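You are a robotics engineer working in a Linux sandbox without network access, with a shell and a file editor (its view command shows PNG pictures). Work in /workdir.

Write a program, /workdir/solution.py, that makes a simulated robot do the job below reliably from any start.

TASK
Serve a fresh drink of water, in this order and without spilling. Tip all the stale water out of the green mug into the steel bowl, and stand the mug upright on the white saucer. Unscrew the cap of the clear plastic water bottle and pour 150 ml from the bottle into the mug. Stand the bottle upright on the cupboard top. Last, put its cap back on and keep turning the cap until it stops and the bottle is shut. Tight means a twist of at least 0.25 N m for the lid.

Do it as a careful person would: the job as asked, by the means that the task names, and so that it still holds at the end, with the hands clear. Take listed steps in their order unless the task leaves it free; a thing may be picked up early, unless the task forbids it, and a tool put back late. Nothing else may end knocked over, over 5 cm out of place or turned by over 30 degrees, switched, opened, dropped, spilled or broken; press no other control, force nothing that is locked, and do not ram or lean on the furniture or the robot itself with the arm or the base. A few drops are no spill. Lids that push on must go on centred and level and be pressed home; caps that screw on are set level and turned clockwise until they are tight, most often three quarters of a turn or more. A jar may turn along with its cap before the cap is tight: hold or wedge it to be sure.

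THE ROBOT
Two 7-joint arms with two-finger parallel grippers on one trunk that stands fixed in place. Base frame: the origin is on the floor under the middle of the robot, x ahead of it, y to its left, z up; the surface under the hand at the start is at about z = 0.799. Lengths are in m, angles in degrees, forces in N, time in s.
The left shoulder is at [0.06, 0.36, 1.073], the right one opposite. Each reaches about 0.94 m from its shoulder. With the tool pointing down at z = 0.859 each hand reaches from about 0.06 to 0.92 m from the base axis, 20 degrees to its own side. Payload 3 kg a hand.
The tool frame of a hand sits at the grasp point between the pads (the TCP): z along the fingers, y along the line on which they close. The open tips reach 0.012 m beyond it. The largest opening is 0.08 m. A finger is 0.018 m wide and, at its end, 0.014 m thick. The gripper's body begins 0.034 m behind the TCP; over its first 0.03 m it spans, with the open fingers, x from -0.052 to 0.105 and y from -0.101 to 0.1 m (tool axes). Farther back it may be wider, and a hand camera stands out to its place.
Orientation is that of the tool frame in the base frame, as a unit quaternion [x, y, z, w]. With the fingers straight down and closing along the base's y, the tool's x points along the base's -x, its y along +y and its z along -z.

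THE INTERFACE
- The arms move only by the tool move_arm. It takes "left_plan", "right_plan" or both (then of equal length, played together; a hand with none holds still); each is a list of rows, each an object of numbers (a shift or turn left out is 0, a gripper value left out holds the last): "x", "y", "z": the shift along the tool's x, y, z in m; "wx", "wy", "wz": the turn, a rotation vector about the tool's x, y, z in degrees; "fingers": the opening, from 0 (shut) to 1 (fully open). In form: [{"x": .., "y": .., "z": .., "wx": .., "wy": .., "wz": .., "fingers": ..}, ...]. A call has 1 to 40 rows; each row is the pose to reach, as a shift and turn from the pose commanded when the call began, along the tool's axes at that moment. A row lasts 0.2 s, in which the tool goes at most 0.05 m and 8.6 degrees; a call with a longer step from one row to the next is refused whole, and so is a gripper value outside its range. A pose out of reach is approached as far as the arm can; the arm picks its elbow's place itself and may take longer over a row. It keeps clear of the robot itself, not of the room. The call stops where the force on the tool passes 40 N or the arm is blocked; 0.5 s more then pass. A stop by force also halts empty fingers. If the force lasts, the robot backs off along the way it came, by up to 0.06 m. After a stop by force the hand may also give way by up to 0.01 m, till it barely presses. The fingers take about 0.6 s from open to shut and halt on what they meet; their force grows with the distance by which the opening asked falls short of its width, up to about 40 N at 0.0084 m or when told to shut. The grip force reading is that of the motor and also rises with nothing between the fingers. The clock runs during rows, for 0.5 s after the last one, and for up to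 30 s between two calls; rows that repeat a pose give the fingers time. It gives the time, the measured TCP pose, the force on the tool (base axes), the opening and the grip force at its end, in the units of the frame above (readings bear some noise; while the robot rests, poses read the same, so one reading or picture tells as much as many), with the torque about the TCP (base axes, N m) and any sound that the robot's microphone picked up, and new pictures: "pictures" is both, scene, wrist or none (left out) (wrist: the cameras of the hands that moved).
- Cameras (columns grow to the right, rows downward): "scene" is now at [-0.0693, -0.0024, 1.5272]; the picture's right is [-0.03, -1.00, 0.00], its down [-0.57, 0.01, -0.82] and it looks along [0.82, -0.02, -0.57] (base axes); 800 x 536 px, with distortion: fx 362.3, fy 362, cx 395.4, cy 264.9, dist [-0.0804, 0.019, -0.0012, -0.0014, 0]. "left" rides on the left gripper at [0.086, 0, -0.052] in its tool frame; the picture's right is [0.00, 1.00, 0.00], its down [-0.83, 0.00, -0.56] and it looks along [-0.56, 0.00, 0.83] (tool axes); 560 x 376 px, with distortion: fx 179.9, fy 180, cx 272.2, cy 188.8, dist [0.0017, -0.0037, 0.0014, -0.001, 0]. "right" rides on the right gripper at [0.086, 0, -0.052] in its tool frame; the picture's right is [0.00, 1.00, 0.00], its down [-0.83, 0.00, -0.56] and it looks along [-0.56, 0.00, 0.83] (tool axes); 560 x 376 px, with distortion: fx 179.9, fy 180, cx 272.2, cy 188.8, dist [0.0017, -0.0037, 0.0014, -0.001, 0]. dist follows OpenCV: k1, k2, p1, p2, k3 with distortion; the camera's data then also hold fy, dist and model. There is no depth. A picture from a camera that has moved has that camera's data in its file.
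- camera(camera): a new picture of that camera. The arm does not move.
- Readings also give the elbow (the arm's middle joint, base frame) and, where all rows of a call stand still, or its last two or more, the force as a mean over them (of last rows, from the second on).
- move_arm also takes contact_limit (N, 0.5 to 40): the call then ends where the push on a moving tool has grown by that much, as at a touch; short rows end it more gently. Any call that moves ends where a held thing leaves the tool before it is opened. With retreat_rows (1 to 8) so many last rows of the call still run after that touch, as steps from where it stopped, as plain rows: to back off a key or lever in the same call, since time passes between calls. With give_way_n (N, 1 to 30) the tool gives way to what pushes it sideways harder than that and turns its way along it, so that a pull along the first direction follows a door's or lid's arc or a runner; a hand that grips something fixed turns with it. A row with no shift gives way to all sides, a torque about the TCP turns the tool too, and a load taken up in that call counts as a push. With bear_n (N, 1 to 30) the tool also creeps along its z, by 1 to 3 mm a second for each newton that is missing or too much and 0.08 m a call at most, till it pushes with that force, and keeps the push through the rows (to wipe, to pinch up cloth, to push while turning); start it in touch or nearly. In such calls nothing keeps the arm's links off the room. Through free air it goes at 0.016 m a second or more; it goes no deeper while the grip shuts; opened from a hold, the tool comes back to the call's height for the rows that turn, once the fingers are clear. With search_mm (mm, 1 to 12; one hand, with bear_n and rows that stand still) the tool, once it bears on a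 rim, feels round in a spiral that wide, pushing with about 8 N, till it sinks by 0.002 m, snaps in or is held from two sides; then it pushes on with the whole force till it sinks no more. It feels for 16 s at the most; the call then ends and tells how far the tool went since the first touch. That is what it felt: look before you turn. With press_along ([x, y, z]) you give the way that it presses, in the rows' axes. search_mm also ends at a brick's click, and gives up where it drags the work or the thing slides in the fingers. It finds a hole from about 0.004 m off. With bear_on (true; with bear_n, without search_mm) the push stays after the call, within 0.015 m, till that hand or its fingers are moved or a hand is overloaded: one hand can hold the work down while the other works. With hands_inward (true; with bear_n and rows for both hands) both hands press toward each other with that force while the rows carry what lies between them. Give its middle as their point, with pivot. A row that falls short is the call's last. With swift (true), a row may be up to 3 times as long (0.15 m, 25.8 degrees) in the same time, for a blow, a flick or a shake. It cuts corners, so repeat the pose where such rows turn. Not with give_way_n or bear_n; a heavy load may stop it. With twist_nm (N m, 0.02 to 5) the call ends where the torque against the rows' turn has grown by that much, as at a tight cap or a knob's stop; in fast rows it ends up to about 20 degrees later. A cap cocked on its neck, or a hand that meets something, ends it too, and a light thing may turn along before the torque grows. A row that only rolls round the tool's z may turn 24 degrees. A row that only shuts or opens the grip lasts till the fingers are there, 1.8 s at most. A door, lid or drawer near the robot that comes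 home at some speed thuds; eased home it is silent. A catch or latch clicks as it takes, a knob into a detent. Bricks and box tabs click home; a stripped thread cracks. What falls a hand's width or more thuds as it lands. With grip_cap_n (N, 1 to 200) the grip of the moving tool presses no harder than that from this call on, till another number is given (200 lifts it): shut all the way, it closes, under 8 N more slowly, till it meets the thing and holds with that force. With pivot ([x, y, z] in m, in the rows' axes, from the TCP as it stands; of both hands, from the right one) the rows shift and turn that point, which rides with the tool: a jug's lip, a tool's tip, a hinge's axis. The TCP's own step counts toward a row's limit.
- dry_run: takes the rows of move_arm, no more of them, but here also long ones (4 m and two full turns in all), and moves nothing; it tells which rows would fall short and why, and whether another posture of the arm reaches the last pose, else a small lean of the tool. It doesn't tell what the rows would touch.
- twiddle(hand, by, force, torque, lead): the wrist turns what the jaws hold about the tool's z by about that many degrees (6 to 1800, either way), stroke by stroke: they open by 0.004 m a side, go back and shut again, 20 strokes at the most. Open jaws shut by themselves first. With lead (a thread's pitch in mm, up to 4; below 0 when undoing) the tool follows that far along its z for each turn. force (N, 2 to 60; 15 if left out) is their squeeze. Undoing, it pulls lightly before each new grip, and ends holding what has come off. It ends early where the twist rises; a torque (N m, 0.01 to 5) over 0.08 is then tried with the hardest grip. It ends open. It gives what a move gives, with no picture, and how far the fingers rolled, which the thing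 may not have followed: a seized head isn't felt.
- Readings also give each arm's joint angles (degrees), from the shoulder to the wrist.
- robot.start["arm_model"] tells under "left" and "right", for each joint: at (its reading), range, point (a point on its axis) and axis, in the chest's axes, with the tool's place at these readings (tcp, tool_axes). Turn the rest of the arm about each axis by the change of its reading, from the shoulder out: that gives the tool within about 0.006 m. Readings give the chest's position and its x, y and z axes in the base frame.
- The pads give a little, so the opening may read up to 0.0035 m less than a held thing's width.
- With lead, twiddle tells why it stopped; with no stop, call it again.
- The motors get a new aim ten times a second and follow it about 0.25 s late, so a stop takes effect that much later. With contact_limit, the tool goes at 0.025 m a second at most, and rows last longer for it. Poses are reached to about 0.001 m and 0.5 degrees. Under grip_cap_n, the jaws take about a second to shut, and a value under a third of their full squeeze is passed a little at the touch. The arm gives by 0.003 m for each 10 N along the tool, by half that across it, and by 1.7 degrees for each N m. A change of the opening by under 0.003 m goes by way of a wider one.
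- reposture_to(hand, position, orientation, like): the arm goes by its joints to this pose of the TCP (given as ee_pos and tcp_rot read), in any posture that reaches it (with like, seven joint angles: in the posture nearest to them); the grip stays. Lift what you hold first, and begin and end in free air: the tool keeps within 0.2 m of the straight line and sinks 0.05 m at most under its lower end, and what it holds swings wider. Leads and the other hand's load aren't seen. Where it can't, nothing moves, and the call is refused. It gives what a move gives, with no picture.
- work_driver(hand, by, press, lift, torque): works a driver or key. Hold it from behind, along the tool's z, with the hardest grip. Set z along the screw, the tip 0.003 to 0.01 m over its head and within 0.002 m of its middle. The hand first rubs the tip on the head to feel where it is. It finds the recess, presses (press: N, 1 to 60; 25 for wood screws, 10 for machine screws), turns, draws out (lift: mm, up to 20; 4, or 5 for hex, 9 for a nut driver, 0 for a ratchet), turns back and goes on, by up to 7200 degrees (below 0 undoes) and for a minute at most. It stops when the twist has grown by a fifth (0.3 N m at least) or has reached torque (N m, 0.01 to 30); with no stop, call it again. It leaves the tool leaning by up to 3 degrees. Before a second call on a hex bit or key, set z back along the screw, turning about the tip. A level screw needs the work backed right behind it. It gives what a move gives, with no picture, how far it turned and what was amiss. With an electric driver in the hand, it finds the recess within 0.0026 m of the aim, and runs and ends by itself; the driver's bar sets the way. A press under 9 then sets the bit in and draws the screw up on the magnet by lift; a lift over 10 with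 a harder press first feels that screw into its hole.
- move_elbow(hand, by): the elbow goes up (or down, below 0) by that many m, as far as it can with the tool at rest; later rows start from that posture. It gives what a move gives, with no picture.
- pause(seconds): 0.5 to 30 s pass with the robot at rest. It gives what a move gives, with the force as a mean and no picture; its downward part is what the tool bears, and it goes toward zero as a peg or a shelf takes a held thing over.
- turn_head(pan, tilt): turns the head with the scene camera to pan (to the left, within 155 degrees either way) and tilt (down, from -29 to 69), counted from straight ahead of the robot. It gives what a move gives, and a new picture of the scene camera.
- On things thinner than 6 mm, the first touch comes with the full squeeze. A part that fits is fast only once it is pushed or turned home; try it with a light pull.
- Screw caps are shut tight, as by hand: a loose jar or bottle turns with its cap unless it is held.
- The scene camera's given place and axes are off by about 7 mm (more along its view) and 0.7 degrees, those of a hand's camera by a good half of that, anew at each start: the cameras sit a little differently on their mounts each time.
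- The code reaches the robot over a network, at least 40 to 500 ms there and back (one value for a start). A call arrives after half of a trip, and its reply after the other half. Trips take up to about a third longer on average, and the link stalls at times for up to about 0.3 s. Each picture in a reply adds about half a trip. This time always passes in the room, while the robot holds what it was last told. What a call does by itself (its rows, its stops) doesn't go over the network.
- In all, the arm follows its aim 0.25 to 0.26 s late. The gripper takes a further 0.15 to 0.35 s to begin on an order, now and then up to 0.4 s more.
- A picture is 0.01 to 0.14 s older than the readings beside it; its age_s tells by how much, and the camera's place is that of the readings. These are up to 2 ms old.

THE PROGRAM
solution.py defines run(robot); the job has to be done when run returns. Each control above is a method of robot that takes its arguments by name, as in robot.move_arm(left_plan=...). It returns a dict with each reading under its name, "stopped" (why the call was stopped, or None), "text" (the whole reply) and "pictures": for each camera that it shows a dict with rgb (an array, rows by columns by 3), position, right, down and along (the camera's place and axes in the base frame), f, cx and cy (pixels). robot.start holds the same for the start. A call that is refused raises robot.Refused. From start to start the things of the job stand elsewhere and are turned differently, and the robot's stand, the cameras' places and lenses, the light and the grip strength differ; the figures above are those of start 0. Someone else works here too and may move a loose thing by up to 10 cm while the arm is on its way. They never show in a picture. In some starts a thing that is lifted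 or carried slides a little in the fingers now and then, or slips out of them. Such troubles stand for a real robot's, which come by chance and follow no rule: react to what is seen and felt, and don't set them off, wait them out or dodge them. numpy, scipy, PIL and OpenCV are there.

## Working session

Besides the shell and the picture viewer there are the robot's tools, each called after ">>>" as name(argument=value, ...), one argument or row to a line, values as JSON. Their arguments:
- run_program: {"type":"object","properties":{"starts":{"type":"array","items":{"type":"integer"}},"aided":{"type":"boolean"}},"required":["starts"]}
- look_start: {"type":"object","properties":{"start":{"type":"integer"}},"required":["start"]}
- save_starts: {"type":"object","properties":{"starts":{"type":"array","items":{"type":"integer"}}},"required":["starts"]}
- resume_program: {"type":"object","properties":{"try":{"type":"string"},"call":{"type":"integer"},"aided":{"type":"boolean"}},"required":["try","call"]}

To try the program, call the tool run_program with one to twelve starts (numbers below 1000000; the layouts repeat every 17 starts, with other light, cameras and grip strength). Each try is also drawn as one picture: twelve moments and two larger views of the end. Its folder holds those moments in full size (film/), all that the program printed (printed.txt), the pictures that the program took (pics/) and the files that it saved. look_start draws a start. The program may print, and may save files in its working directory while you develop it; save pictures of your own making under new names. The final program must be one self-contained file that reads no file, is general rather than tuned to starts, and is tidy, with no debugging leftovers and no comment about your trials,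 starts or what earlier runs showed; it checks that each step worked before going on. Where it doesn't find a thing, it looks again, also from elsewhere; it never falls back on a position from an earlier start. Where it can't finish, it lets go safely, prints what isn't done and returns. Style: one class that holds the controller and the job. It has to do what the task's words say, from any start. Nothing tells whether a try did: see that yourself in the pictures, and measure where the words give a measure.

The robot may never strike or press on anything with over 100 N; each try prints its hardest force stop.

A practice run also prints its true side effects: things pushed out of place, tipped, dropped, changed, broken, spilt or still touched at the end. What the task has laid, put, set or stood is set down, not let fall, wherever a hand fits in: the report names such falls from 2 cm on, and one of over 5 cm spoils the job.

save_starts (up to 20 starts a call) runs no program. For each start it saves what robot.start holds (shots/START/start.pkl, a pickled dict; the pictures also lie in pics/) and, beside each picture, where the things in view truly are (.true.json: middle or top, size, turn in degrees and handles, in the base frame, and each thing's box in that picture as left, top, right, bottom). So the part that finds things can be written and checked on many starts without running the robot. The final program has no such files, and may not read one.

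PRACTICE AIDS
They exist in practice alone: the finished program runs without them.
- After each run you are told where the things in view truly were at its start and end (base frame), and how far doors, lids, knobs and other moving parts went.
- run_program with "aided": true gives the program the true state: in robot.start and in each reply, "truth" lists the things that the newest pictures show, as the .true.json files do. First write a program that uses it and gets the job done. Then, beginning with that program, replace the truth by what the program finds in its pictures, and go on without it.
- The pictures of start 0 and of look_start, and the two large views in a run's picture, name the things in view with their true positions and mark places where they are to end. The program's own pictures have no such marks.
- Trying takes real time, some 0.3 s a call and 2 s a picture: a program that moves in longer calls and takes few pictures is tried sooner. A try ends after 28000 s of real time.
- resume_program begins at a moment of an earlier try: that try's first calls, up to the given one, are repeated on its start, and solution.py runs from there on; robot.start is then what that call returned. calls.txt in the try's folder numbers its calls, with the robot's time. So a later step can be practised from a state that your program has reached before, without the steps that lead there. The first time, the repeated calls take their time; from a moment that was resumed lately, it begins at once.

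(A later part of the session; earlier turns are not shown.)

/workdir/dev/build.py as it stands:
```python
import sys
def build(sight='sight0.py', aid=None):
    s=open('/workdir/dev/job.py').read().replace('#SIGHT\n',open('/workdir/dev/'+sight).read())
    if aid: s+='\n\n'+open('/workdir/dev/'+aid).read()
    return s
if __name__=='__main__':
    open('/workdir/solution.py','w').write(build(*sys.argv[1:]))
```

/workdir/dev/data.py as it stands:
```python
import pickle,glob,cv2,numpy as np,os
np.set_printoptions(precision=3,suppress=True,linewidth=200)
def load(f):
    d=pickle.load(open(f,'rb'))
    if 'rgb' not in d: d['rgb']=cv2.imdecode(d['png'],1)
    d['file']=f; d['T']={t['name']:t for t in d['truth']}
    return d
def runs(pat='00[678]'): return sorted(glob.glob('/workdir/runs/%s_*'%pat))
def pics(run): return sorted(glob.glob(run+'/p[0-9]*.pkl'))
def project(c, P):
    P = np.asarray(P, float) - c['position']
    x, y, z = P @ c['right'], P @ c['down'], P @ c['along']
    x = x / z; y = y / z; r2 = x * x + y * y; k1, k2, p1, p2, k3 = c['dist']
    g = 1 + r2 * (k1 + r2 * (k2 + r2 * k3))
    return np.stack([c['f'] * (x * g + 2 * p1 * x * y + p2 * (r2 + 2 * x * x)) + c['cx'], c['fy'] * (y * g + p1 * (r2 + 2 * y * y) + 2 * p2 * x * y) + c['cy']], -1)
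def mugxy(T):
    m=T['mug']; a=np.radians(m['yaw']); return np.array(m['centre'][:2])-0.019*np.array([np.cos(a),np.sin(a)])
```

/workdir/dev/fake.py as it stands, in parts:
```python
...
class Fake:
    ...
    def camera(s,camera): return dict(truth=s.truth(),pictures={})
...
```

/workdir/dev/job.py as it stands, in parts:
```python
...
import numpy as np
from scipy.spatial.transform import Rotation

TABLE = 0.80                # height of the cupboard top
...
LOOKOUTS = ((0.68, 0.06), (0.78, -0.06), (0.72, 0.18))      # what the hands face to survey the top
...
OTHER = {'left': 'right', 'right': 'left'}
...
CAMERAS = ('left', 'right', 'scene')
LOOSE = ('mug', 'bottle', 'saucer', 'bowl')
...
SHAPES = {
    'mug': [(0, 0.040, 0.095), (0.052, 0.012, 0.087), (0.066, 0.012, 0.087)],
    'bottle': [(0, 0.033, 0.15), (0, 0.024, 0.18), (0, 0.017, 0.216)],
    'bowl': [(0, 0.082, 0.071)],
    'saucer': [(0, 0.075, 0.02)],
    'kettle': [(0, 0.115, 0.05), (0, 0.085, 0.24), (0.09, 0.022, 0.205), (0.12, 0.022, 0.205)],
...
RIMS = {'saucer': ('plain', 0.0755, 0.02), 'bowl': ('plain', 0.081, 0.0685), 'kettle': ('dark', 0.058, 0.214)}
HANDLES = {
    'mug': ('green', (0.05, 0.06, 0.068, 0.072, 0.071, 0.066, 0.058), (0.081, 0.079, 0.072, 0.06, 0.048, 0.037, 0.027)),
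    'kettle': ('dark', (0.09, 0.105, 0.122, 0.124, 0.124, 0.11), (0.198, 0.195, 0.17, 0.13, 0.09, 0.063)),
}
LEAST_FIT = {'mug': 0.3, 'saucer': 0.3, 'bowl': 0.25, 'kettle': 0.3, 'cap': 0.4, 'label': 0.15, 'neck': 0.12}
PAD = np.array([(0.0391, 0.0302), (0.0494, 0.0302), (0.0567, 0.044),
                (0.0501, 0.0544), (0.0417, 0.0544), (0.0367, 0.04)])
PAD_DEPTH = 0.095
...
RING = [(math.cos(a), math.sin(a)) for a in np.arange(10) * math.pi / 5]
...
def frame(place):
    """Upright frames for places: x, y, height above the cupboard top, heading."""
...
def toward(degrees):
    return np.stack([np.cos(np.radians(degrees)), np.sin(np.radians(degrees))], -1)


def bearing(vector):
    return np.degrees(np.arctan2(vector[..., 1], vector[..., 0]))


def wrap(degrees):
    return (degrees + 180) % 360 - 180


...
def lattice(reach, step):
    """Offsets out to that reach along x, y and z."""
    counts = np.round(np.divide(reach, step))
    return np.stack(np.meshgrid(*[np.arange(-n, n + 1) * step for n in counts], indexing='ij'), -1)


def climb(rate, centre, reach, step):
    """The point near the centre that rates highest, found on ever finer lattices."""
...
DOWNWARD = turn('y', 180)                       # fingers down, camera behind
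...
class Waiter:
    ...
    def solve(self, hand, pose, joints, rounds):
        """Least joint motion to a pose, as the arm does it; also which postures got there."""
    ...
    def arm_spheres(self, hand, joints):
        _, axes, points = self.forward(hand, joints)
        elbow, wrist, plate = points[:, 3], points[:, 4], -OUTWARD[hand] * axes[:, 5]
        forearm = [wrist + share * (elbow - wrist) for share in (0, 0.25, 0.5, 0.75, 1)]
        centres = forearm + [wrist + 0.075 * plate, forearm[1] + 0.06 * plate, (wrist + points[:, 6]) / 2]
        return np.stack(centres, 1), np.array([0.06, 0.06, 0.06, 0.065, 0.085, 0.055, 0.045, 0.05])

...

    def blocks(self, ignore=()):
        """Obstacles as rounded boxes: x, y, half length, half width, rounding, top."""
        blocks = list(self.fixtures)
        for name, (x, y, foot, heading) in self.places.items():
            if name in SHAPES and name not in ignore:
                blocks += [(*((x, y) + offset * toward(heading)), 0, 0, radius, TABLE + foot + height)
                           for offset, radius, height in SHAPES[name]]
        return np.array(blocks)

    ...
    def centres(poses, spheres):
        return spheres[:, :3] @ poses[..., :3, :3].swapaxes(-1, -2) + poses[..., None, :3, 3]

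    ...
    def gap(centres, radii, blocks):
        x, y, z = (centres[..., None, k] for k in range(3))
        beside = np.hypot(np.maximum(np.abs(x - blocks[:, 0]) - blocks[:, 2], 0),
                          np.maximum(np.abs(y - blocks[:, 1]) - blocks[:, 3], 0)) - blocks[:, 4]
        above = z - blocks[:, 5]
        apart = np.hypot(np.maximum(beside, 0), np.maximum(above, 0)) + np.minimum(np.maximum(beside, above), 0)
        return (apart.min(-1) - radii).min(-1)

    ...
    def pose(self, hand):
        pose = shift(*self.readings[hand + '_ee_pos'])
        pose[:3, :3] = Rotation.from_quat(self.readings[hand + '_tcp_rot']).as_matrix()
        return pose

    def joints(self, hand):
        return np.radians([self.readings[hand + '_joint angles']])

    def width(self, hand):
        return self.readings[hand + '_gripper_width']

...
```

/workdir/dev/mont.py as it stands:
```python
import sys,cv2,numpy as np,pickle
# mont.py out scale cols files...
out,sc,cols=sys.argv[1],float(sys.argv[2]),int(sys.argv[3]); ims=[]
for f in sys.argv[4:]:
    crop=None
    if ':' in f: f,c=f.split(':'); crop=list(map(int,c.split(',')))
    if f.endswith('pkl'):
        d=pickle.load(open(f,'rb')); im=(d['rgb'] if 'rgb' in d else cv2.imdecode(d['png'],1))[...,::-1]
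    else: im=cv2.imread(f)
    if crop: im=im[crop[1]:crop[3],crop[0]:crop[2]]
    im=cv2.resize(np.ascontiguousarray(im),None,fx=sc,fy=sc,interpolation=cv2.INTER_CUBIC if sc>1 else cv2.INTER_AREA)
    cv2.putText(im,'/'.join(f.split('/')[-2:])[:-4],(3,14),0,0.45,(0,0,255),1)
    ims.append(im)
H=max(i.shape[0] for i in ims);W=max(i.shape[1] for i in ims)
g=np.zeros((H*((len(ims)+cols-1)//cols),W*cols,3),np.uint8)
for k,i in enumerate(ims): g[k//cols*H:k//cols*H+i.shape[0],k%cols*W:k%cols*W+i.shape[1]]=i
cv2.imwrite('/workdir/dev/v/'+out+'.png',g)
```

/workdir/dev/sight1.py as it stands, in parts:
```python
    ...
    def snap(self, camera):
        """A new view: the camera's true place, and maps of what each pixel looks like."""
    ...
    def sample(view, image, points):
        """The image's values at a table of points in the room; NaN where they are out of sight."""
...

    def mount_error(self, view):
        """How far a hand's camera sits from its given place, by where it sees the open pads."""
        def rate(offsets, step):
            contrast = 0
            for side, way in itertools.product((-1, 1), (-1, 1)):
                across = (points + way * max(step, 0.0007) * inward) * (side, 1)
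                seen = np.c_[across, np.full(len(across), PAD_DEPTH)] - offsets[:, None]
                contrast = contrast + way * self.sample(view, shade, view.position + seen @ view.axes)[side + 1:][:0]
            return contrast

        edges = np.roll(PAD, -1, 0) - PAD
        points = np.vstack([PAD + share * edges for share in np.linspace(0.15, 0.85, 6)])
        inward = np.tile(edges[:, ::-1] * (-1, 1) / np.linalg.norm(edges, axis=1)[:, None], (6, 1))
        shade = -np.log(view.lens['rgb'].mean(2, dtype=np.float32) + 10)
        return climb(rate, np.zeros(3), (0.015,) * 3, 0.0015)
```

View /workdir/dev/v/a.png

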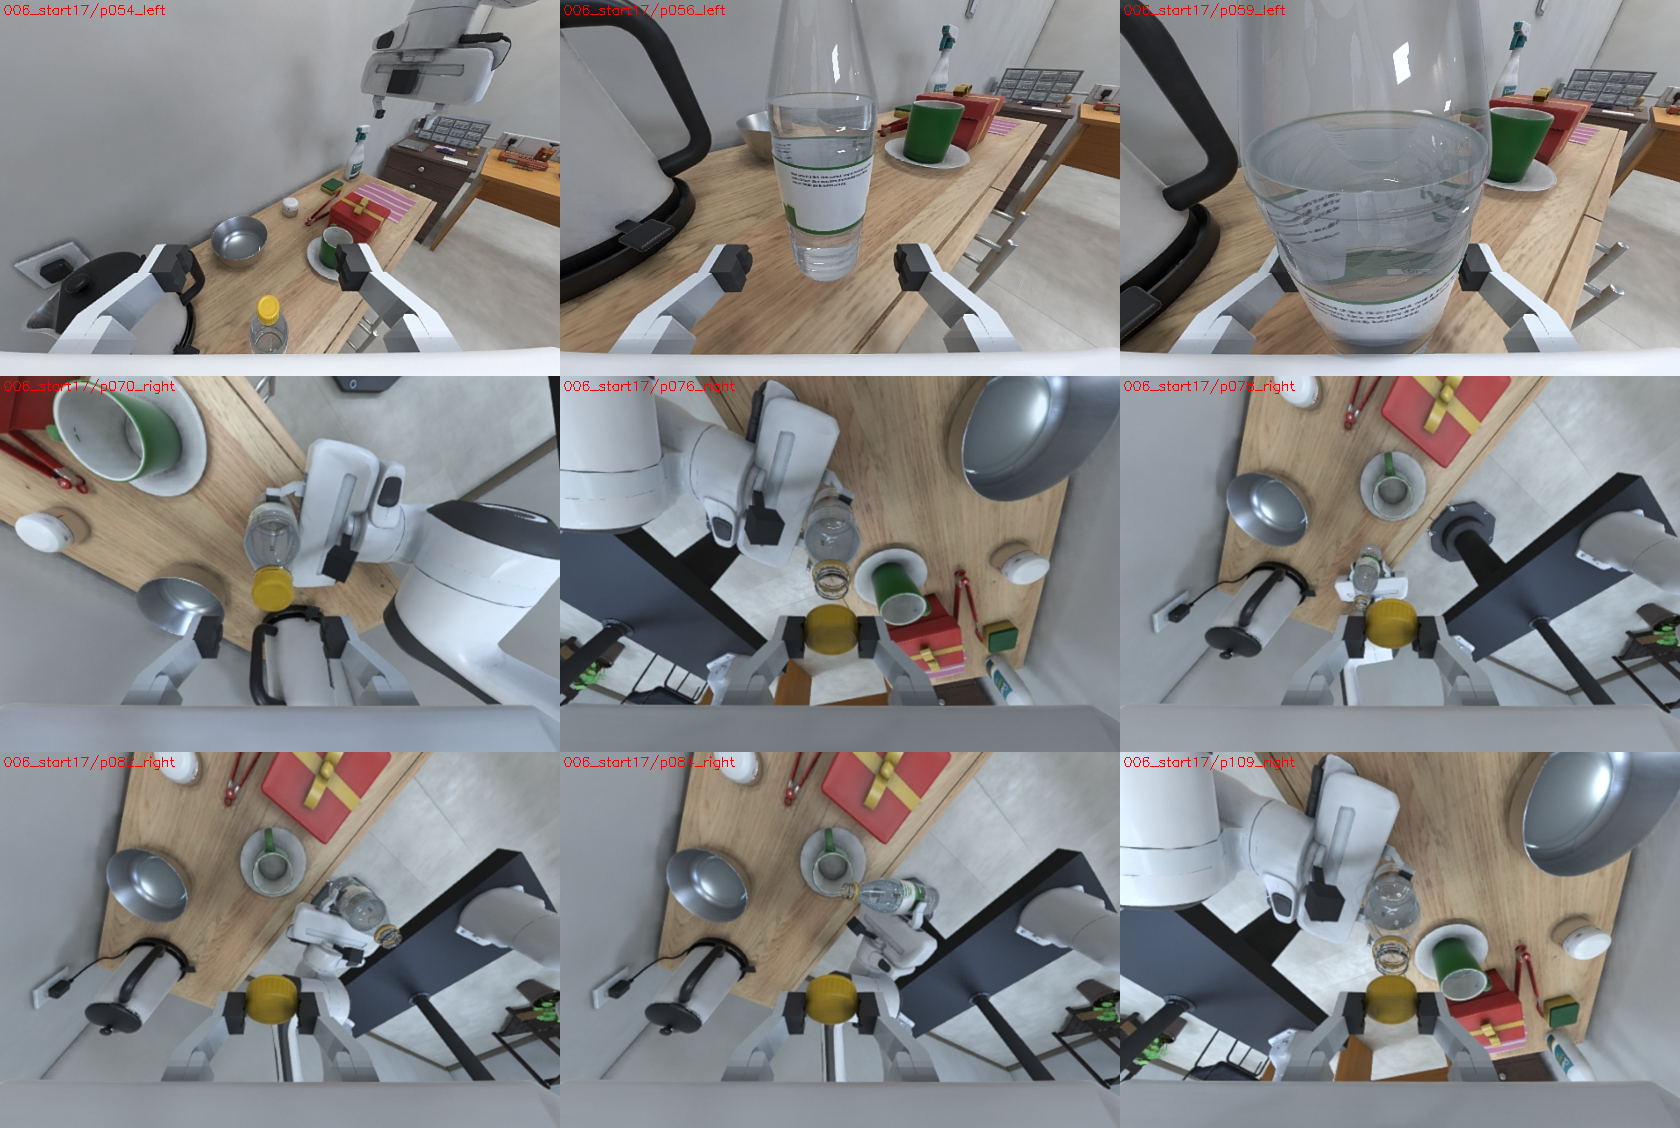

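```bash
cd /workdir/dev; python3 - <<'EOF'
s=open('sight1.py').read()
s=s[:s.index('    def mount_error')]
s+='''    def mount_error(self, view):
        """How far a hand's camera sits from its given place, by where it sees the open pads."""
        def rate(offsets, step):
            shades = []
            for way in (max(step, 0.0007), -max(step, 0.0007)):
                across = points + way * inward
                seen = np.c_[np.vstack([across, across * (-1, 1)]), np.full(2 * len(across), PAD_DEPTH)]
                shades.append(self.sample(view, shade, view.position + (seen - offsets[:, None]) @ view.axes))
            return np.sqrt(np.maximum(shades[0] - shades[1], 0)).mean(1)

        edges = np.roll(PAD, -1, 0) - PAD
        points = np.vstack([PAD + share * edges for share in np.linspace(0.15, 0.85, 6)])
        inward = np.tile(edges[:, ::-1] * (-1, 1) / np.linalg.norm(edges, axis=1)[:, None], (6, 1))
        shade = -np.log(view.lens['rgb'].mean(2, dtype=np.float32) + 10)
        return climb(rate, np.zeros(3), (0.015,) * 3, 0.0015)

    @staticmethod
    def outline(mark, gap):
        """A material, and pairs of points round an upright axis: one on that material, one just off it.

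        A row holds the pair's angle from the side that faces the camera (degrees, plus a
        share of the angle to the silhouette), then the radius and height of either point.
        """
        ring = range(0, 360, 10)
        if mark in RIMS:
            material, radius, height = RIMS[mark]
            return material, [(angle, 0, radius - gap, height, radius + gap, height) for angle in ring]
        if mark == 'mug':
            rim = [(angle, 0, 0.0383 + gap, 0.0955, 0.0383 - gap, 0.0955) for angle in ring]
            return 'mug', rim + [(0, side, 0.039 - gap, height, 0.039 + gap, height)
                                 for side in (-1, 1) for height in np.linspace(0.015, 0.085, 9)]
        if mark == 'label':
            return 'green', [(0, share, 0.0315, height, 0.0315, height + way * (gap + 0.002))
                             for share in np.linspace(-0.8, 0.8, 13)
                             for height, way in ((0.111, 1), (0.111, -1), (0.063, -1))]
        if mark == 'neck':
            return 'yellow', [(angle, 0, 0.0145, 0.197, 0.0145 + way * (gap + 0.002), 0.197)
                              for angle in ring for way in (-1, 1)]
        inner, outer = 0.0155 - gap, 0.0155 + gap
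        top = [(180, share, inner, 0.2155 - gap / 2, outer, 0.2155 + gap / 2) for share in np.linspace(-0.9, 0.9, 9)]
        sides = [(0, side, inner, height, outer, height) for side in (-1, 1) for height in (0.204, 0.208, 0.212)]
        skirt = [(0, share, inner, 0.205, outer, 0.194 - gap) for share in np.linspace(-0.6, 0.6, 5)]
        return 'yellow', top + sides + skirt

    def mark(self, view, name):
        """The part of a thing by which this view finds it."""
        if name != 'bottle':
            return name
        return 'label' if view.position[2] < TABLE + 0.22 else 'cap' if self.shut else 'neck'

    def contrasts(self, view, mark, feet, step):
        """For each foot point, the contrast along the outline of a thing that stands there."""
        rays = view.position - feet
        pixel = np.linalg.norm(rays.mean(0) - (0, 0, 0.1)) / view.lens['f']
        material, rows = self.outline(mark, max(step, 1.5 * pixel))
        rows = np.array(rows)
        distances = np.maximum(np.hypot(rays[:, :1], rays[:, 1:2]), 0.001)
        silhouettes = np.degrees(np.arccos(np.minimum(rows[:, 2::2].mean(1) / distances, 1)))
        ways = toward(bearing(rays)[:, None] + rows[:, 0] + rows[:, 1] * silhouettes)
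        on, off = (self.sample(view, view.maps[material],
                               feet[:, None] + np.dstack([ways * radius[:, None], height + 0 * distances]))
                   for radius, height in (rows[:, 2:4].T, rows[:, 4:].T))
        return on - off

    def fits(self, view, mark, feet, step):
        contrasts = self.contrasts(view, mark, feet, step)
        return np.nansum(contrasts, 1) / np.maximum(np.isfinite(contrasts).sum(1), contrasts.shape[1] / 2)

    def in_sight(self, view, name):
        foot = frame(self.places[name])[None, :3, 3]
        return np.isfinite(self.contrasts(view, self.mark(view, name), foot, 0)).mean() > 0.6

    def refine(self, view, mark, foot, reach):
        """The foot point within reach at which the mark fits best; None if it fits nowhere."""
        foot = climb(lambda feet, step: self.fits(view, mark, feet, step), foot, reach, 0.002)
        return foot if self.fits(view, mark, foot[None], 0.001)[0] > LEAST_FIT[mark] else None

    @staticmethod
    def blur(view, point):
        """By how much this view may misplace what it sees at a point."""
        return 0.012 if view.camera == 'scene' else 0.007 * np.linalg.norm(point - view.position)

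    def sightings(self, name, views, centre, reach):
        """Where the views together put the thing: each view that sees it there, with its own foot point."""
        feet = centre + lattice((*reach, 0), 0.005)[:, :, 0]
        votes = 0
        for view in views:
            fits = self.fits(view, self.mark(view, name), feet.reshape(-1, 3), 0.005).reshape(feet.shape[:2])
            cells = 1 + 2 * round(self.blur(view, centre) / 0.005)
            votes = votes + 0.1 * fits + maximum_filter(np.maximum(fits, 0), cells)
        foot = feet.reshape(-1, 3)[votes.argmax()]
        seen = [(view, self.refine(view, self.mark(view, name), foot,
                                   (0.006 + 2 * self.blur(view, foot)) * np.array([1, 1, 0]))) for view in views]
        return [(view, foot) for view, foot in seen if foot is not None]

    def fuse(self, name, seen):
        """The x and y that suit all sightings, and how sure they are (the inverse covariance)."""
        sureness, total = np.zeros((2, 2)), np.zeros(2)
        for view, foot in seen:
            point = foot + (0, 0, np.mean(self.outline(self.mark(view, name), 0)[1], 0)[3])
            ray = (point - view.position) / np.linalg.norm(point - view.position)
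            weight = (np.eye(2) - 0.95 * np.outer(ray[:2], ray[:2])) / self.blur(view, point) ** 2
            sureness, total = sureness + weight, total + weight @ foot[:2]
        return np.linalg.solve(sureness, total), sureness

    def heading(self, name, seen, expected):
        """Where the thing's handle points; the expected way if that cannot be seen."""
        material, radii, heights = HANDLES[name]
        _, radius, height = max(SHAPES[name], key=lambda part: part[1] * part[2])
        headings = np.arange(-180, 180, 3.0)
        handles = np.dstack([toward(headings)[:, None] * np.array(radii)[:, None], np.tile(heights, (120, 1))])
        votes = 0.1 * np.cos(np.radians(headings - expected))
        for view, foot in seen:
            rays = foot + handles - view.position
            rays /= np.linalg.norm(rays, axis=-1, keepdims=True)
            lines = handles + np.arange(-0.24, 0.24, 0.008)[:, None, None, None] * rays
            on_body = (np.linalg.norm(lines[..., :2], axis=-1) < radius + 0.003) & (lines[..., 2] < height + 0.003) \\
                & (lines[..., 2] > 0)
            shown = self.sample(view, view.maps[material], foot + handles) - 0.2
            votes = votes + np.nansum(shown * ~on_body.any(0), 1)
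        return headings[gaussian_filter1d(votes, 1.5, mode='wrap').argmax()]

    def look(self, names, cameras):
        """Bring the places of the loose things up to date; the named ones must not be missing."""
        views = [self.snap(camera) for camera in cameras]
        for name in LOOSE:
            carried = any(hold.name == name for hold in self.holds.values())
            if carried or not (name in names or any(self.in_sight(view, name) for view in views)):
                continue
            place = self.places[name]
            seen = self.sightings(name, views, frame(place)[:3, 3], (0.12, 0.12))
            if not seen or np.linalg.norm(self.fuse(name, seen)[0] - place[:2]) > 0.02:
                views += [self.snap(camera) for camera in CAMERAS if all(view.camera != camera for view in views)]
                seen = self.sightings(name, views, frame(place)[:3, 3], (0.12, 0.12))
            if seen:
                self.update(name, seen)
            elif name in names and any(self.in_sight(view, name) for view in views):
                raise RuntimeError(f'the {name} is not to be seen')

    def update(self, name, seen):
        """Move a thing's place to where it was seen, as far as the sightings are to be trusted."""
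        spot, sureness = self.fuse(name, seen)
        place = self.places[name].copy()
        change = spot - place[:2]
        if change @ sureness @ change < 16:
            change = np.linalg.solve(sureness + np.eye(2) / 0.004 ** 2, sureness @ change)
        place[:2] += change
        if name in HANDLES:
            place[3] = self.heading(name, seen, place[3])
        self.places[name] = place

    def slide(self, hand):
        """How far the load sits below its place in the fingers, by that hand's camera."""
        hold, view = self.holds[hand], self.snap(hand)
        upright = frame(self.place(hand))
        level = upright @ hold.grip @ np.linalg.inv(self.pose(hand))
        view.position, view.axes = level[:3, :3] @ view.position + level[:3, 3], view.axes @ level[:3, :3].T
        foot = self.refine(view, 'mug' if hold.name == 'mug' else 'label', upright[:3, 3] - (0, 0, 0.014), (0, 0, 0.02))
        if foot is None:
            raise RuntimeError(f'the {hold.name} is not to be seen in the fingers')
        return upright[2, 3] - foot[2]

    def find_fixtures(self, views):
        """Find the cupboard top's edges, with the wall behind it, and the box that stands there."""
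        points = (0.8, -0.1, TABLE) + lattice((0.36, 0.5, 0), 0.004)[:, :, 0]
        wood = np.hstack([self.sample(view, view.maps['wood'], points) for view in views if view.camera in OTHER])
        slope = gaussian_filter1d(np.nansum(wood, 1) / np.maximum(np.isfinite(wood).sum(1), 1), 1.5, order=1)
        near, far = points[slope.argmax(), 0, 0], points[slope.argmin(), 0, 0]
        if far - near < 0.3:
            raise RuntimeError('the cupboard top is not to be seen')
        self.front = near + 0.016
        self.fixtures = [((near + far) / 2, 0, (far - near) / 2, 0.8, 0, TABLE),
                         (far + 0.51, 0, 0.5, 2, 0, 3), (0, 0, 0, 0, 0.15, 1.6)]
        wrapped = np.array([self.sample(view, view.maps['red'] + view.maps['yellow'], points + (0, 0, 0.09))
                            for view in views])
        box = (wrapped > 0.4).any(0) & ~(wrapped < 0.4).any(0)
        for rows, columns in find_objects(label(binary_opening(binary_closing(box, iterations=3), iterations=6))[0]):
            corners = points[rows, columns, :2].reshape(-1, 2)[[0, -1]]
            self.fixtures += [(*corners.mean(0), *(corners[1] - corners[0]) / 2, 0, TABLE + 0.1),
                              (*corners.mean(0), 0, 0, 0.045, TABLE + 0.125)]

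    def is_bare(self, spots, name):
        """Which spots have nothing unknown lying where that thing would stand."""
        disc = SHAPES[name][0][1] * np.c_[RING, np.zeros(10)]
        points = np.c_[spots, np.full(len(spots), TABLE)][:, None] + np.vstack([disc, disc / 2])
        wood = [self.sample(view, view.maps['wood'], points) for view in self.overview.views]
        known = self.gap(points[:, :, None], 0.03, self.overview.blocks[1:]) < 0
        return ((np.array(wood) > 0.3).any(0) | known).mean(1) > 0.75

    def survey(self):
        """Find everything on the cupboard top, from other sides if need be."""
        for lookout in LOOKOUTS:
            for hand in OTHER:
                self.watch(hand, lookout)
            views = [self.snap(camera) for camera in CAMERAS]
            found = {name: self.sightings(name, views, (0.8, 0.08, TABLE), (0.28, 0.45)) for name in SHAPES}
            missing = [name for name, seen in found.items() if not any(view.camera in OTHER for view, _ in seen)]
            if not missing:
                break
        else:
            raise RuntimeError(f'the {missing[0]} is not to be seen')
        for name, seen in found.items():
            self.places[name] = np.r_[self.fuse(name, seen)[0], 0, self.heading(name, seen, 0) if name in HANDLES else 0]
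        self.find_fixtures(views)
        self.overview = SimpleNamespace(views=views, blocks=self.blocks())
'''
open('sight1.py','w').write(s)
j=open('job.py').read()
j=j.replace("from scipy.spatial.transform import Rotation","from scipy.ndimage import binary_closing, binary_opening, find_objects, gaussian_filter1d, label, maximum_filter\nfrom scipy.spatial.transform import Rotation")
j=j.replace('''    def blocks(self, ignore=()):''','''    def body(self, hand):
        """An arm and its hand as they stand: centres and radii of spheres."""
        links, radii = self.arm_spheres(hand, self.joints(hand))
        spheres = self.hold(DOWNWARD, self.width(hand)).spheres
        return np.vstack([links[0], self.centres(self.pose(hand), spheres)]), np.r_[radii, spheres[:, 3]]

    def blocks(self, ignore=()):''')
open('job.py','w').write(j)
EOF
cat > rp.py <<'EOF'
# replay of logged pictures through the real perception
from data import *
from build import build
from types import SimpleNamespace
import sys,time
G={}; exec(compile(build('sight1.py'),'job','exec'),G); globals().update({k:v for k,v in G.items() if not k.startswith('__')})
NAMES={'mug':'mug','saucer':'saucer','bowl':'steel bowl','bottle':'water bottle','kettle':'kettle base'}
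def true(T,n):
    if NAMES[n] not in T: return None
    t=T[NAMES[n]]
    if n=='mug': return np.r_[mugxy(T),t['centre'][2]-0.847,t['yaw']]
    if n=='bottle': return np.r_[t['centre'][:2],t['centre'][2]-0.906,0]
    return np.r_[t['centre'][:2],0,-90 if n=='kettle' else 0]
class R(Waiter):
    def __init__(s,run):
        super().__init__(SimpleNamespace(start=pickle.load(open(run+'/start.pkl','rb')))); s.D=[load(f) for f in pics(run)]; s.cur={}
    def watch(s,*a): pass
    def call(s,c,camera): 
        d=s.cur[camera]; s.readings.update(d['read']); return dict(pictures={camera:d})
    def view(s,d): s.cur[d['cam']]=d; return s.snap(d['cam'])
    def begin(s):
        s.cur={d['cam']:d for d in s.D[:3]}; s.T={}
        for d in s.D[:3]: s.T.update(d['T'])
        s.survey()
EOF
cat > t1.py <<'EOF'
from rp import *
for run in runs(sys.argv[1]):
    W=R(run); t=time.time()
    try: W.begin()
    except RuntimeError as e: print(run,e); continue
    o=run[-7:]+' %.1fs'%(time.time()-t)
    for n in SHAPES:
        e=W.places[n]-true(W.T,n); o+=' %s %3.0f %3.0f'%(n[:3],*e[:2]*1000)+(' a%3.0f'%wrap(e[3]) if n in HANDLES else '')
    x,y=W.T['cupboard top']['top'][:2]
    o+=' front %.0f wall %.0f'%((W.front-x+.21)*1000,(W.fixtures[1][0]-0.5-x-.21)*1000)
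    for f in W.fixtures[3::2]: o+=' box %.0f %.0f %.0f %.0f'%tuple(1000*(np.array(f[:4])-(x-.08,y-.17,0,0)))
    sp=np.array(list(itertools.product(W.front + np.arange(0.04, 0.2, 0.012),np.arange(-0.2, 0.4, 0.012))))
    print(o,'bare %.2f'%W.is_bare(sp,'mug').mean())
EOF
export OMP_NUM_THREADS=1; python3 t1.py '00[678]'
```

```text
start17 4.5s mug  -1  -2 a  0 bot  -1  -1 bow  -3   1 sau  -2   0 ket  -1  -1 a  9 front -13 wall 13 box -217 -282 42 36 box 9 0 56 70 bare 1.00
start18 4.1s mug   1   2 a -2 bot   1   1 bow  -3   1 sau  -2   3 ket   1  -2 a  0 front -9 wall 17 box -1 -8 70 80 bare 1.00
start19 4.3s mug   3  -0 a  1 bot   1   2 bow   4   1 sau   3  -1 ket   2  -1 a  0 front -5 wall 21 box 1 -8 68 76 bare 1.00
start20 4.5s mug   4   2 a -1 bot   1   1 bow   3   1 sau   2   0 ket   1  -0 a  0 front -9 wall 21 box 5 -6 68 74 bare 1.00
start21 5.1s mug  -2   0 a -1 bot   0  -3 bow   0   1 sau   0   0 ket  -2  -0 a  3 front -13 wall 17 box 1 -12 68 80 bare 1.00
start22 4.2s mug  -3   2 a  0 bot  -1   1 bow  -1   3 sau   0   2 ket  -1   0 a  6 front -13 wall 21 box 3 -4 66 76 bare 1.00
start23 3.9s mug   2   3 a  1 bot  -1   1 bow   0   1 sau  -0   2 ket   1  -2 a  3 front -9 wall 17 box -1 0 66 70 bare 1.00
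start24 3.9s mug  -2   3 a  3 bot  -1   2 bow  -1   4 sau  -2   1 ket  -1   2 a  3 front -9 wall 17 box -213 -242 46 26 box 3 -4 66 72 bare 1.00
start25 4.2s mug   2   5 a  3 bot   1   1 bow   0   4 sau   2   3 ket   1  -1 a  0 front -9 wall 17 box 3 -6 66 74 bare 1.00
start26 4.4s mug   3   1 a  2 bot  -1  -1 bow   1  -0 sau   1  -1 ket  -1  -2 a  6 front -7 wall 19 box 3 -2 68 70 bare 1.00
start27 4.2s mug  -2  -4 a -1 bot  -1  -3 bow  -0  -3 sau  -1  -3 ket  -2  -3 a  0 front -13 wall 17 box 1 -6 68 70 bare 1.00
start28 4.6s mug   3  -1 a 73 bot  -0   2 bow   0  -3 sau  -0  -3 ket   0  -2 a  3 front -9 wall 17 box -1 -2 66 68 bare 1.00
start29 4.8s mug   2   1 a -1 bot   1  -3 bow  -2  -1 sau  -0  -1 ket  -1  -2 a  3 front -11 wall 15 box -3 -10 66 76 bare 1.00
start30 4.3s mug   1  -1 a -2 bot  -0  -2 bow   2  -1 sau   1  -3 ket   1  -2 a  0 front -9 wall 21 box -1 -14 70 80 bare 1.00
start31 4.6s mug   2  -1 a  1 bot   0  -2 bow   1   1 sau   1  -2 ket   1  -1 a  3 front -11 wall 15 box 7 -14 64 82 bare 1.00
start32 4.7s mug  -0  -1 a  0 bot   1  -2 bow   0  -2 sau   0  -1 ket   2  -4 a  6 front -9 wall 21 box 1 -20 68 88 bare 1.00
start33 4.2s mug  -2  -1 a  1 bot  -1   0 bow  -3   1 sau  -2   1 ket  -0   0 a  6 front -13 wall 13 box 1 -6 64 78 bare 1.00
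start34 4.2s mug   2  -1 a  0 bot   1  -1 bow  -0  -1 sau   0  -0 ket   1  -3 a -3 front -9 wall 17 box -1 -2 66 68 bare 1.00
start35 4.2s mug   4  -1 a  1 bot   1   0 bow   2  -3 sau   3  -2 ket   1  -1 a  3 front -9 wall 21 box 1 -10 68 78 bare 1.00
```

```bash
cd /workdir/dev; export OMP_NUM_THREADS=1; P=($(ls ../runs/008_start28/p0*.pkl | head -3)); python3 mont.py a 3 3 ${P[0]}:160,120,360,320 ${P[1]}:220,100,420,300 ${P[2]}:320,130,520,330; cat > t2.py <<'EOF'
from rp import *
W=R(runs('008')[4]); W.begin(); print(W.places['mug'],true(W.T,'mug'))
seen=W.sightings('mug',W.overview.views,frame(W.places['mug'])[:3,3],(.1,.1))
for v,f in seen: print(v.camera,f,W.fits(v,'mug',f[None],.001),W.heading('mug',[(v,f)],0))
EOF
python3 t2.py
```

```text
[ 0.612  0.041  0.    87.   ] [ 0.609  0.041  0.    14.   ]
left [0.611 0.049 0.8  ] [0.578] 81.0
right [0.614 0.035 0.8  ] [0.758] -75.0
scene [0.602 0.028 0.8  ] [0.79] 12.0
```

View /workdir/dev/v/a.png

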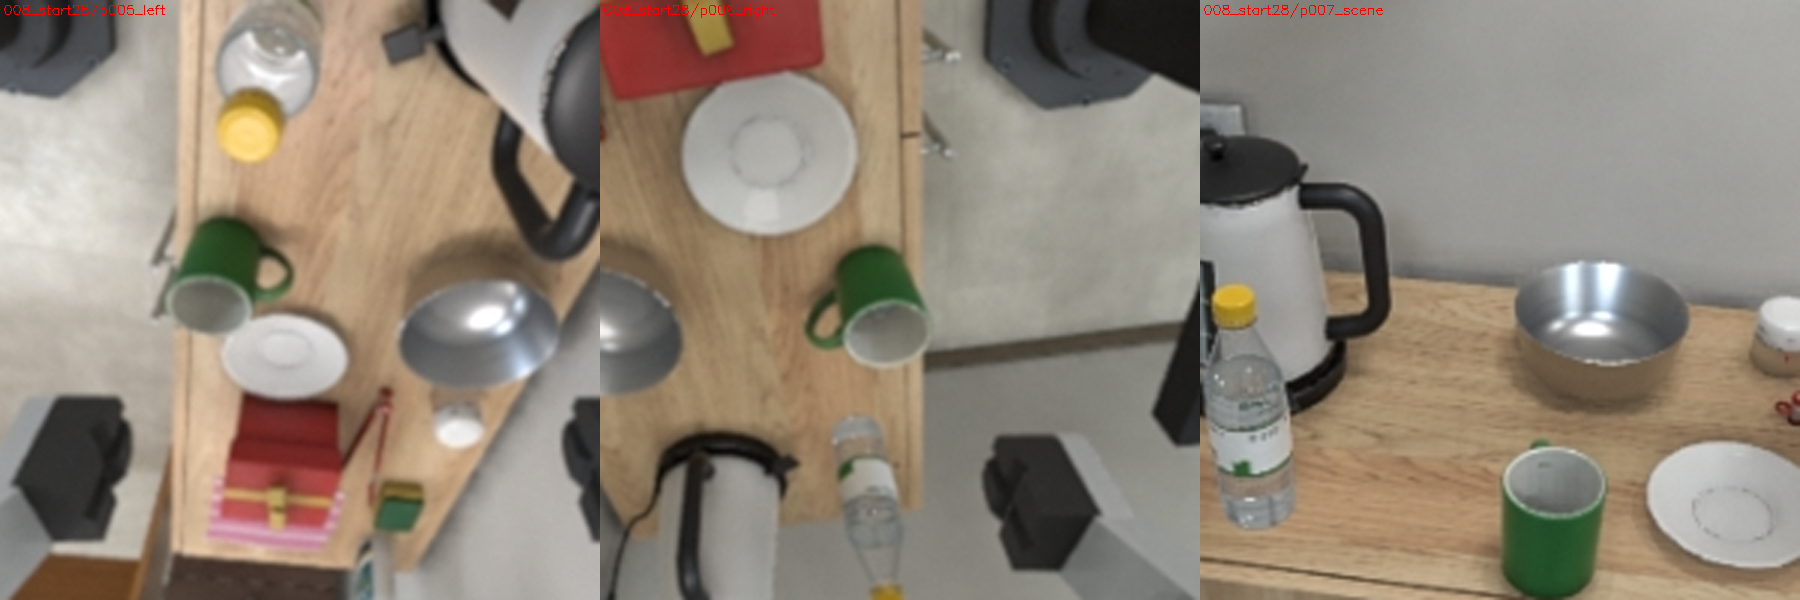

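```bash
cd /workdir/dev; export OMP_NUM_THREADS=1; python3 - <<'EOF'
s=open('sight1.py').read()
s=s.replace('''            on_body = (np.linalg.norm(lines[..., :2], axis=-1) < radius + 0.003) & (lines[..., 2] < height + 0.003) \\
                & (lines[..., 2] > 0)
''','''            on_body = (np.linalg.norm(lines[..., :2], axis=-1) < radius + 0.007) \\
                & (np.abs(lines[..., 2] - height / 2) < height / 2 + 0.008)
''')
s=s.replace("self.front = near + 0.016","self.front = near + 0.026").replace("((near + far) / 2, 0, (far - near) / 2, 0.8, 0, TABLE)","((near + far) / 2, 0, (far - near) / 2 - 0.008, 0.8, 0, TABLE)")
open('sight1.py','w').write(s)
EOF
python3 t1.py '00[678]' | cut -c1-36,66-110
cat > t3.py <<'EOF'
# every picture alone: sightings near the truth, false positives when the thing is cut out of the search
from rp import *
out=[]
for run in runs(sys.argv[1]):
    W=R(run); W.begin(); T=dict(W.T)
    for d in W.D:
        T.update(d['T']); v=W.view(d); held=[h['name'] for h in d['holds'].values()]
        W.shut=not(run.endswith('17') and int(d['file'][-13:-10] if d['cam']!='left' else 0)>72)
        for n in LOOSE:
            t=true(T,n)
            if n in held or abs(t[2])>0.009: continue
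            W.places[n]=t; ins=W.in_sight(v,n); m=W.mark(v,n); foot=frame(t)[:3,3]
            feet=foot+lattice((.15,.15,0),.005).reshape(-1,3); f=W.fits(v,m,feet,.005); far=np.linalg.norm(feet-foot,axis=1)>0.035
            save=dict(LEAST_FIT); LEAST_FIT.update({k:-9 for k in save})
            p=W.refine(v,m,foot,(0.006+2*W.blur(v,foot))*np.array([1,1,0])); q=W.refine(v,m,feet[far][f[far].argmax()],(0.008,0.008,0)); LEAST_FIT.update(save)
            r=dict(f=d['file'][14:],cam=d['cam'],m=m,ins=ins,fit=W.fits(v,m,p[None],.001)[0],err=p-foot,ffit=W.fits(v,m,q[None],.001)[0],ferr=q-foot,dist=np.linalg.norm(foot-v.position),c0=f[~far].max(),c1=f[far].max(),where=d['where'])
            if n=='mug': r['head']=wrap(W.heading(n,[(v,p)],t[3]+10)-t[3])
            out.append(r)
pickle.dump(out,open('/tmp/t3_%s.pkl'%sys.argv[2],'wb'))
EOF
time (python3 t3.py '00[67]' a & python3 t3.py '008' b; wait)
```

```text
start17 4.7s mug  -1  -2 a  0 bot  - ket  -1  -1 a  0 front -3 wall 13 box -217 -
start18 4.5s mug   1   2 a -2 bot    ket   1  -2 a -3 front 1 wall 17 box -1 -8 7
start19 4.8s mug   3  -0 a  1 bot    ket   2  -1 a -3 front 5 wall 21 box 1 -8 68
start20 4.9s mug   4   2 a -1 bot    ket   1  -0 a  0 front 1 wall 21 box 5 -6 68
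start21 4.4s mug  -2   0 a -1 bot    ket  -2  -0 a  0 front -3 wall 17 box 1 -12 
start22 4.6s mug  -3   2 a  0 bot  - ket  -1   0 a  6 front -3 wall 21 box 3 -4 6
start23 4.4s mug   2   3 a  1 bot  - ket   1  -2 a  0 front 1 wall 17 box -1 0 66
start24 3.9s mug  -2   3 a-120 bot  1 ket  -1   2 a  0 front 1 wall 17 box -213 -
start25 4.3s mug   2   5 a  0 bot    ket   1  -1 a  0 front 1 wall 17 box 3 -6 66
start26 3.8s mug   3   1 a -1 bot  - ket  -1  -2 a  3 front 3 wall 19 box 3 -2 68
start27 4.0s mug  -2  -4 a -1 bot  - ket  -2  -3 a  0 front -3 wall 17 box 1 -6 6
start28 3.9s mug   3  -1 a-77 bot  - ket   0  -2 a  0 front 1 wall 17 box -1 -2 6
start29 4.4s mug   2   1 a -1 bot    ket  -1  -2 a  3 front -1 wall 15 box -3 -10
start30 4.3s mug   1  -1 a -2 bot  - ket   1  -2 a  0 front 1 wall 21 box -1 -14 
start31 4.3s mug   2  -1 a  1 bot    ket   1  -1 a  0 front -1 wall 15 box 7 -14 
start32 4.1s mug  -0  -1 a-78 bot    ket   2  -4 a -3 front 1 wall 21 box 1 -20 6
start33 4.5s mug  -2  -1 a  1 bot  - ket  -0   0 a  6 front -3 wall 13 box 1 -6 6
start34 4.1s mug   2  -1 a  0 bot    ket   1  -3 a -3 front 1 wall 17 box -1 -2 6
start35 3.9s mug   4  -1 a  1 bot    ket   1  -1 a  3 front 1 wall 21 box 1 -10 6
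real	2m8.516s
user	3m7.040s
sys	0m13.728s
```

```bash
cd /workdir/dev; export OMP_NUM_THREADS=1; cat > t2.py <<'EOF'
from rp import *
rows=[]
for k in (0,4,8):
    W=R(runs('008')[k]); W.begin(); t=true(W.T,'mug')
    seen=W.sightings('mug',W.overview.views,frame(W.places['mug'])[:3,3],(.1,.1)); ims=[]
    for v,f in seen:
        _,ra,he=HANDLES['mug']; P=f+np.c_[np.array(ra)[:,None]*toward(t[3]),he]
        c=dict(v.lens,position=v.position); uv=project(c,P); u0=project(c,f+(0,0,.05)).astype(int)
        print(v.camera,W.sample(v,v.maps['green'],P[None]), (f[:2]-t[:2]))
        for im in (v.lens['rgb'][...,::-1],np.dstack([(v.maps['green']*255).astype(np.uint8)]*3)):
            im=cv2.resize(np.ascontiguousarray(im[u0[1]-40:u0[1]+40,u0[0]-40:u0[0]+40]),None,fx=4,fy=4,interpolation=cv2.INTER_NEAREST)
            for p in uv: cv2.circle(im,tuple(((p-u0+40.5)*4).astype(int)),2,(0,0,255),-1)
            ims.append(im)
    rows.append(np.hstack(ims+[ims[0]*0]*(6-len(ims))))
cv2.imwrite('v/a.png',np.vstack(rows))
EOF
python3 t2.py; cat > t4.py <<'EOF'
from data import *
R=sum([pickle.load(open('/tmp/t3_%s.pkl'%k,'rb')) for k in 'ab'],[])
for m in ('mug','saucer','bowl','cap','label','neck'):
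    for lo,hi in ((0,.2),(.2,.35),(.35,.55),(.55,.85),(.85,3)):
        r=[x for x in R if x['m']==m and lo<x['dist']<=hi]; a=[x for x in r if x['ins']]
        if not a: continue
        f=np.array([x['fit'] for x in a]); e=np.array([np.linalg.norm(x['err']) for x in a])*1000; g=np.array([x['ffit'] for x in r])
        print('%-6s %.2f n%3d/%3d fit'%(m,hi,len(a),len(r)),np.percentile(f,[0,3,10,50]).round(2),'false',np.percentile(g,[50,90,97,100]).round(2),'err',np.percentile(e,[50,90,100]).round(1),'coarse wrong',sum(x['c1']>x['c0'] for x in a))
EOF
python3 t4.py
```

```text
left [[0.523 0.476 0.524 0.116 0.01  0.097 0.237]] [0.    0.004]
right [[0.121 0.012 0.    0.    0.    0.    0.   ]] [-0.006 -0.005]
scene [[0.973 0.946 0.963 0.976 0.717 0.185 0.08 ]] [-0.016  0.018]
left [[0.424 0.302 0.    0.    0.    0.    0.   ]] [0.003 0.007]
right [[0.543 0.259 0.    0.    0.    0.    0.086]] [ 0.005 -0.006]
scene [[0.    0.319 0.26  0.    0.    0.    0.   ]] [-0.007 -0.013]
left [[0.24  0.236 0.128 0.    0.    0.    0.   ]] [-0.001 -0.002]
right [[0.526 0.474 0.22  0.017 0.    0.    0.063]] [0. 0.]
scene [[0.731 0.847 0.783 0.799 0.4   0.051 0.069]] [-0.006 -0.003]
mug    0.20 n 64/ 64 fit [0.15 0.41 0.51 0.68] false [0.25 0.45 0.61 0.68] err [1.3 3.5 7.2] coarse wrong 11
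mug    0.35 n 94/ 96 fit [0.   0.14 0.22 0.63] false [0.23 0.44 0.53 0.64] err [ 1.6  4.  15.2] coarse wrong 16
mug    0.55 n126/136 fit [0.11 0.21 0.3  0.52] false [0.25 0.38 0.49 0.71] err [ 3.8 12.3 18.8] coarse wrong 15
mug    0.85 n 85/ 86 fit [0.07 0.25 0.53 0.74] false [0.27 0.44 0.63 0.82] err [ 3.9  8.  20.5] coarse wrong 5
mug    3.00 n 36/ 36 fit [0.67 0.7  0.74 0.85] false [0.34 0.88 0.98 0.99] err [14.  25.1 28.1] coarse wrong 0
saucer 0.20 n  5/ 15 fit [0.48 0.49 0.5  0.52] false [0.11 0.22 0.23 0.24] err [0.9 1.2 1.3] coarse wrong 0
saucer 0.35 n 86/155 fit [0.   0.09 0.26 0.65] false [0.15 0.31 0.41 0.52] err [ 1.7  4.7 21.6] coarse wrong 7
saucer 0.55 n115/164 fit [0.11 0.26 0.37 0.84] false [0.17 0.38 0.43 0.63] err [2.6 4.8 9.7] coarse wrong 0
saucer 0.85 n119/142 fit [0.45 0.49 0.55 0.73] false [0.22 0.38 0.42 0.47] err [ 3.6  7.1 18.9] coarse wrong 0
saucer 3.00 n 36/ 55 fit [0.67 0.69 0.73 0.85] false [0.25 0.82 0.95 0.97] err [15.2 25.5 27.4] coarse wrong 0
bowl   0.35 n 47/ 88 fit [-0.    0.04  0.12  0.26] false [0.15 0.21 0.29 0.59] err [2.4 6.2 8.8] coarse wrong 16
bowl   0.55 n185/211 fit [0.   0.01 0.08 0.39] false [0.15 0.24 0.29 0.36] err [ 3.   8.4 24. ] coarse wrong 36
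bowl   0.85 n173/173 fit [0.   0.18 0.41 0.59] false [0.18 0.26 0.29 0.39] err [ 3.5  6.1 27.2] coarse wrong 4
bowl   3.00 n 55/ 55 fit [0.2  0.26 0.32 0.44] false [0.17 0.5  0.6  0.71] err [16.2 26.8 31.5] coarse wrong 0
cap    0.35 n 16/ 20 fit [0.75 0.78 0.81 0.86] false [0.19 0.28 0.31 0.36] err [1.1 2.  2.1] coarse wrong 0
cap    0.55 n113/190 fit [0.65 0.81 0.86 0.95] false [0.15 0.29 0.41 0.93] err [ 1.8  3.6 13.8] coarse wrong 0
cap    0.85 n 50/ 58 fit [0.96 0.97 0.98 1.  ] false [0.56 0.88 0.95 0.99] err [ 5.5 12.4 20. ] coarse wrong 0
cap    3.00 n 55/ 55 fit [0.81 0.82 0.84 0.98] false [0.76 0.99 1.   1.  ] err [16.6 27.2 35.3] coarse wrong 3
label  0.20 n 34/ 39 fit [0.   0.01 0.02 0.1 ] false [0.11 0.33 0.33 0.38] err [ 1.1  6.3 15.7] coarse wrong 20
label  0.35 n 37/ 98 fit [0.17 0.18 0.23 0.44] false [0.17 0.4  0.53 0.86] err [1.6 6.7 9.2] coarse wrong 19
label  0.55 n  1/ 30 fit [0.19 0.19 0.19 0.19] false [0.   0.17 0.33 0.48] err [6.7 6.7 6.7] coarse wrong 0
label  0.85 n  1/  1 fit [0.23 0.23 0.23 0.23] false [0.22 0.22 0.22 0.22] err [4.7 4.7 4.7] coarse wrong 1
```

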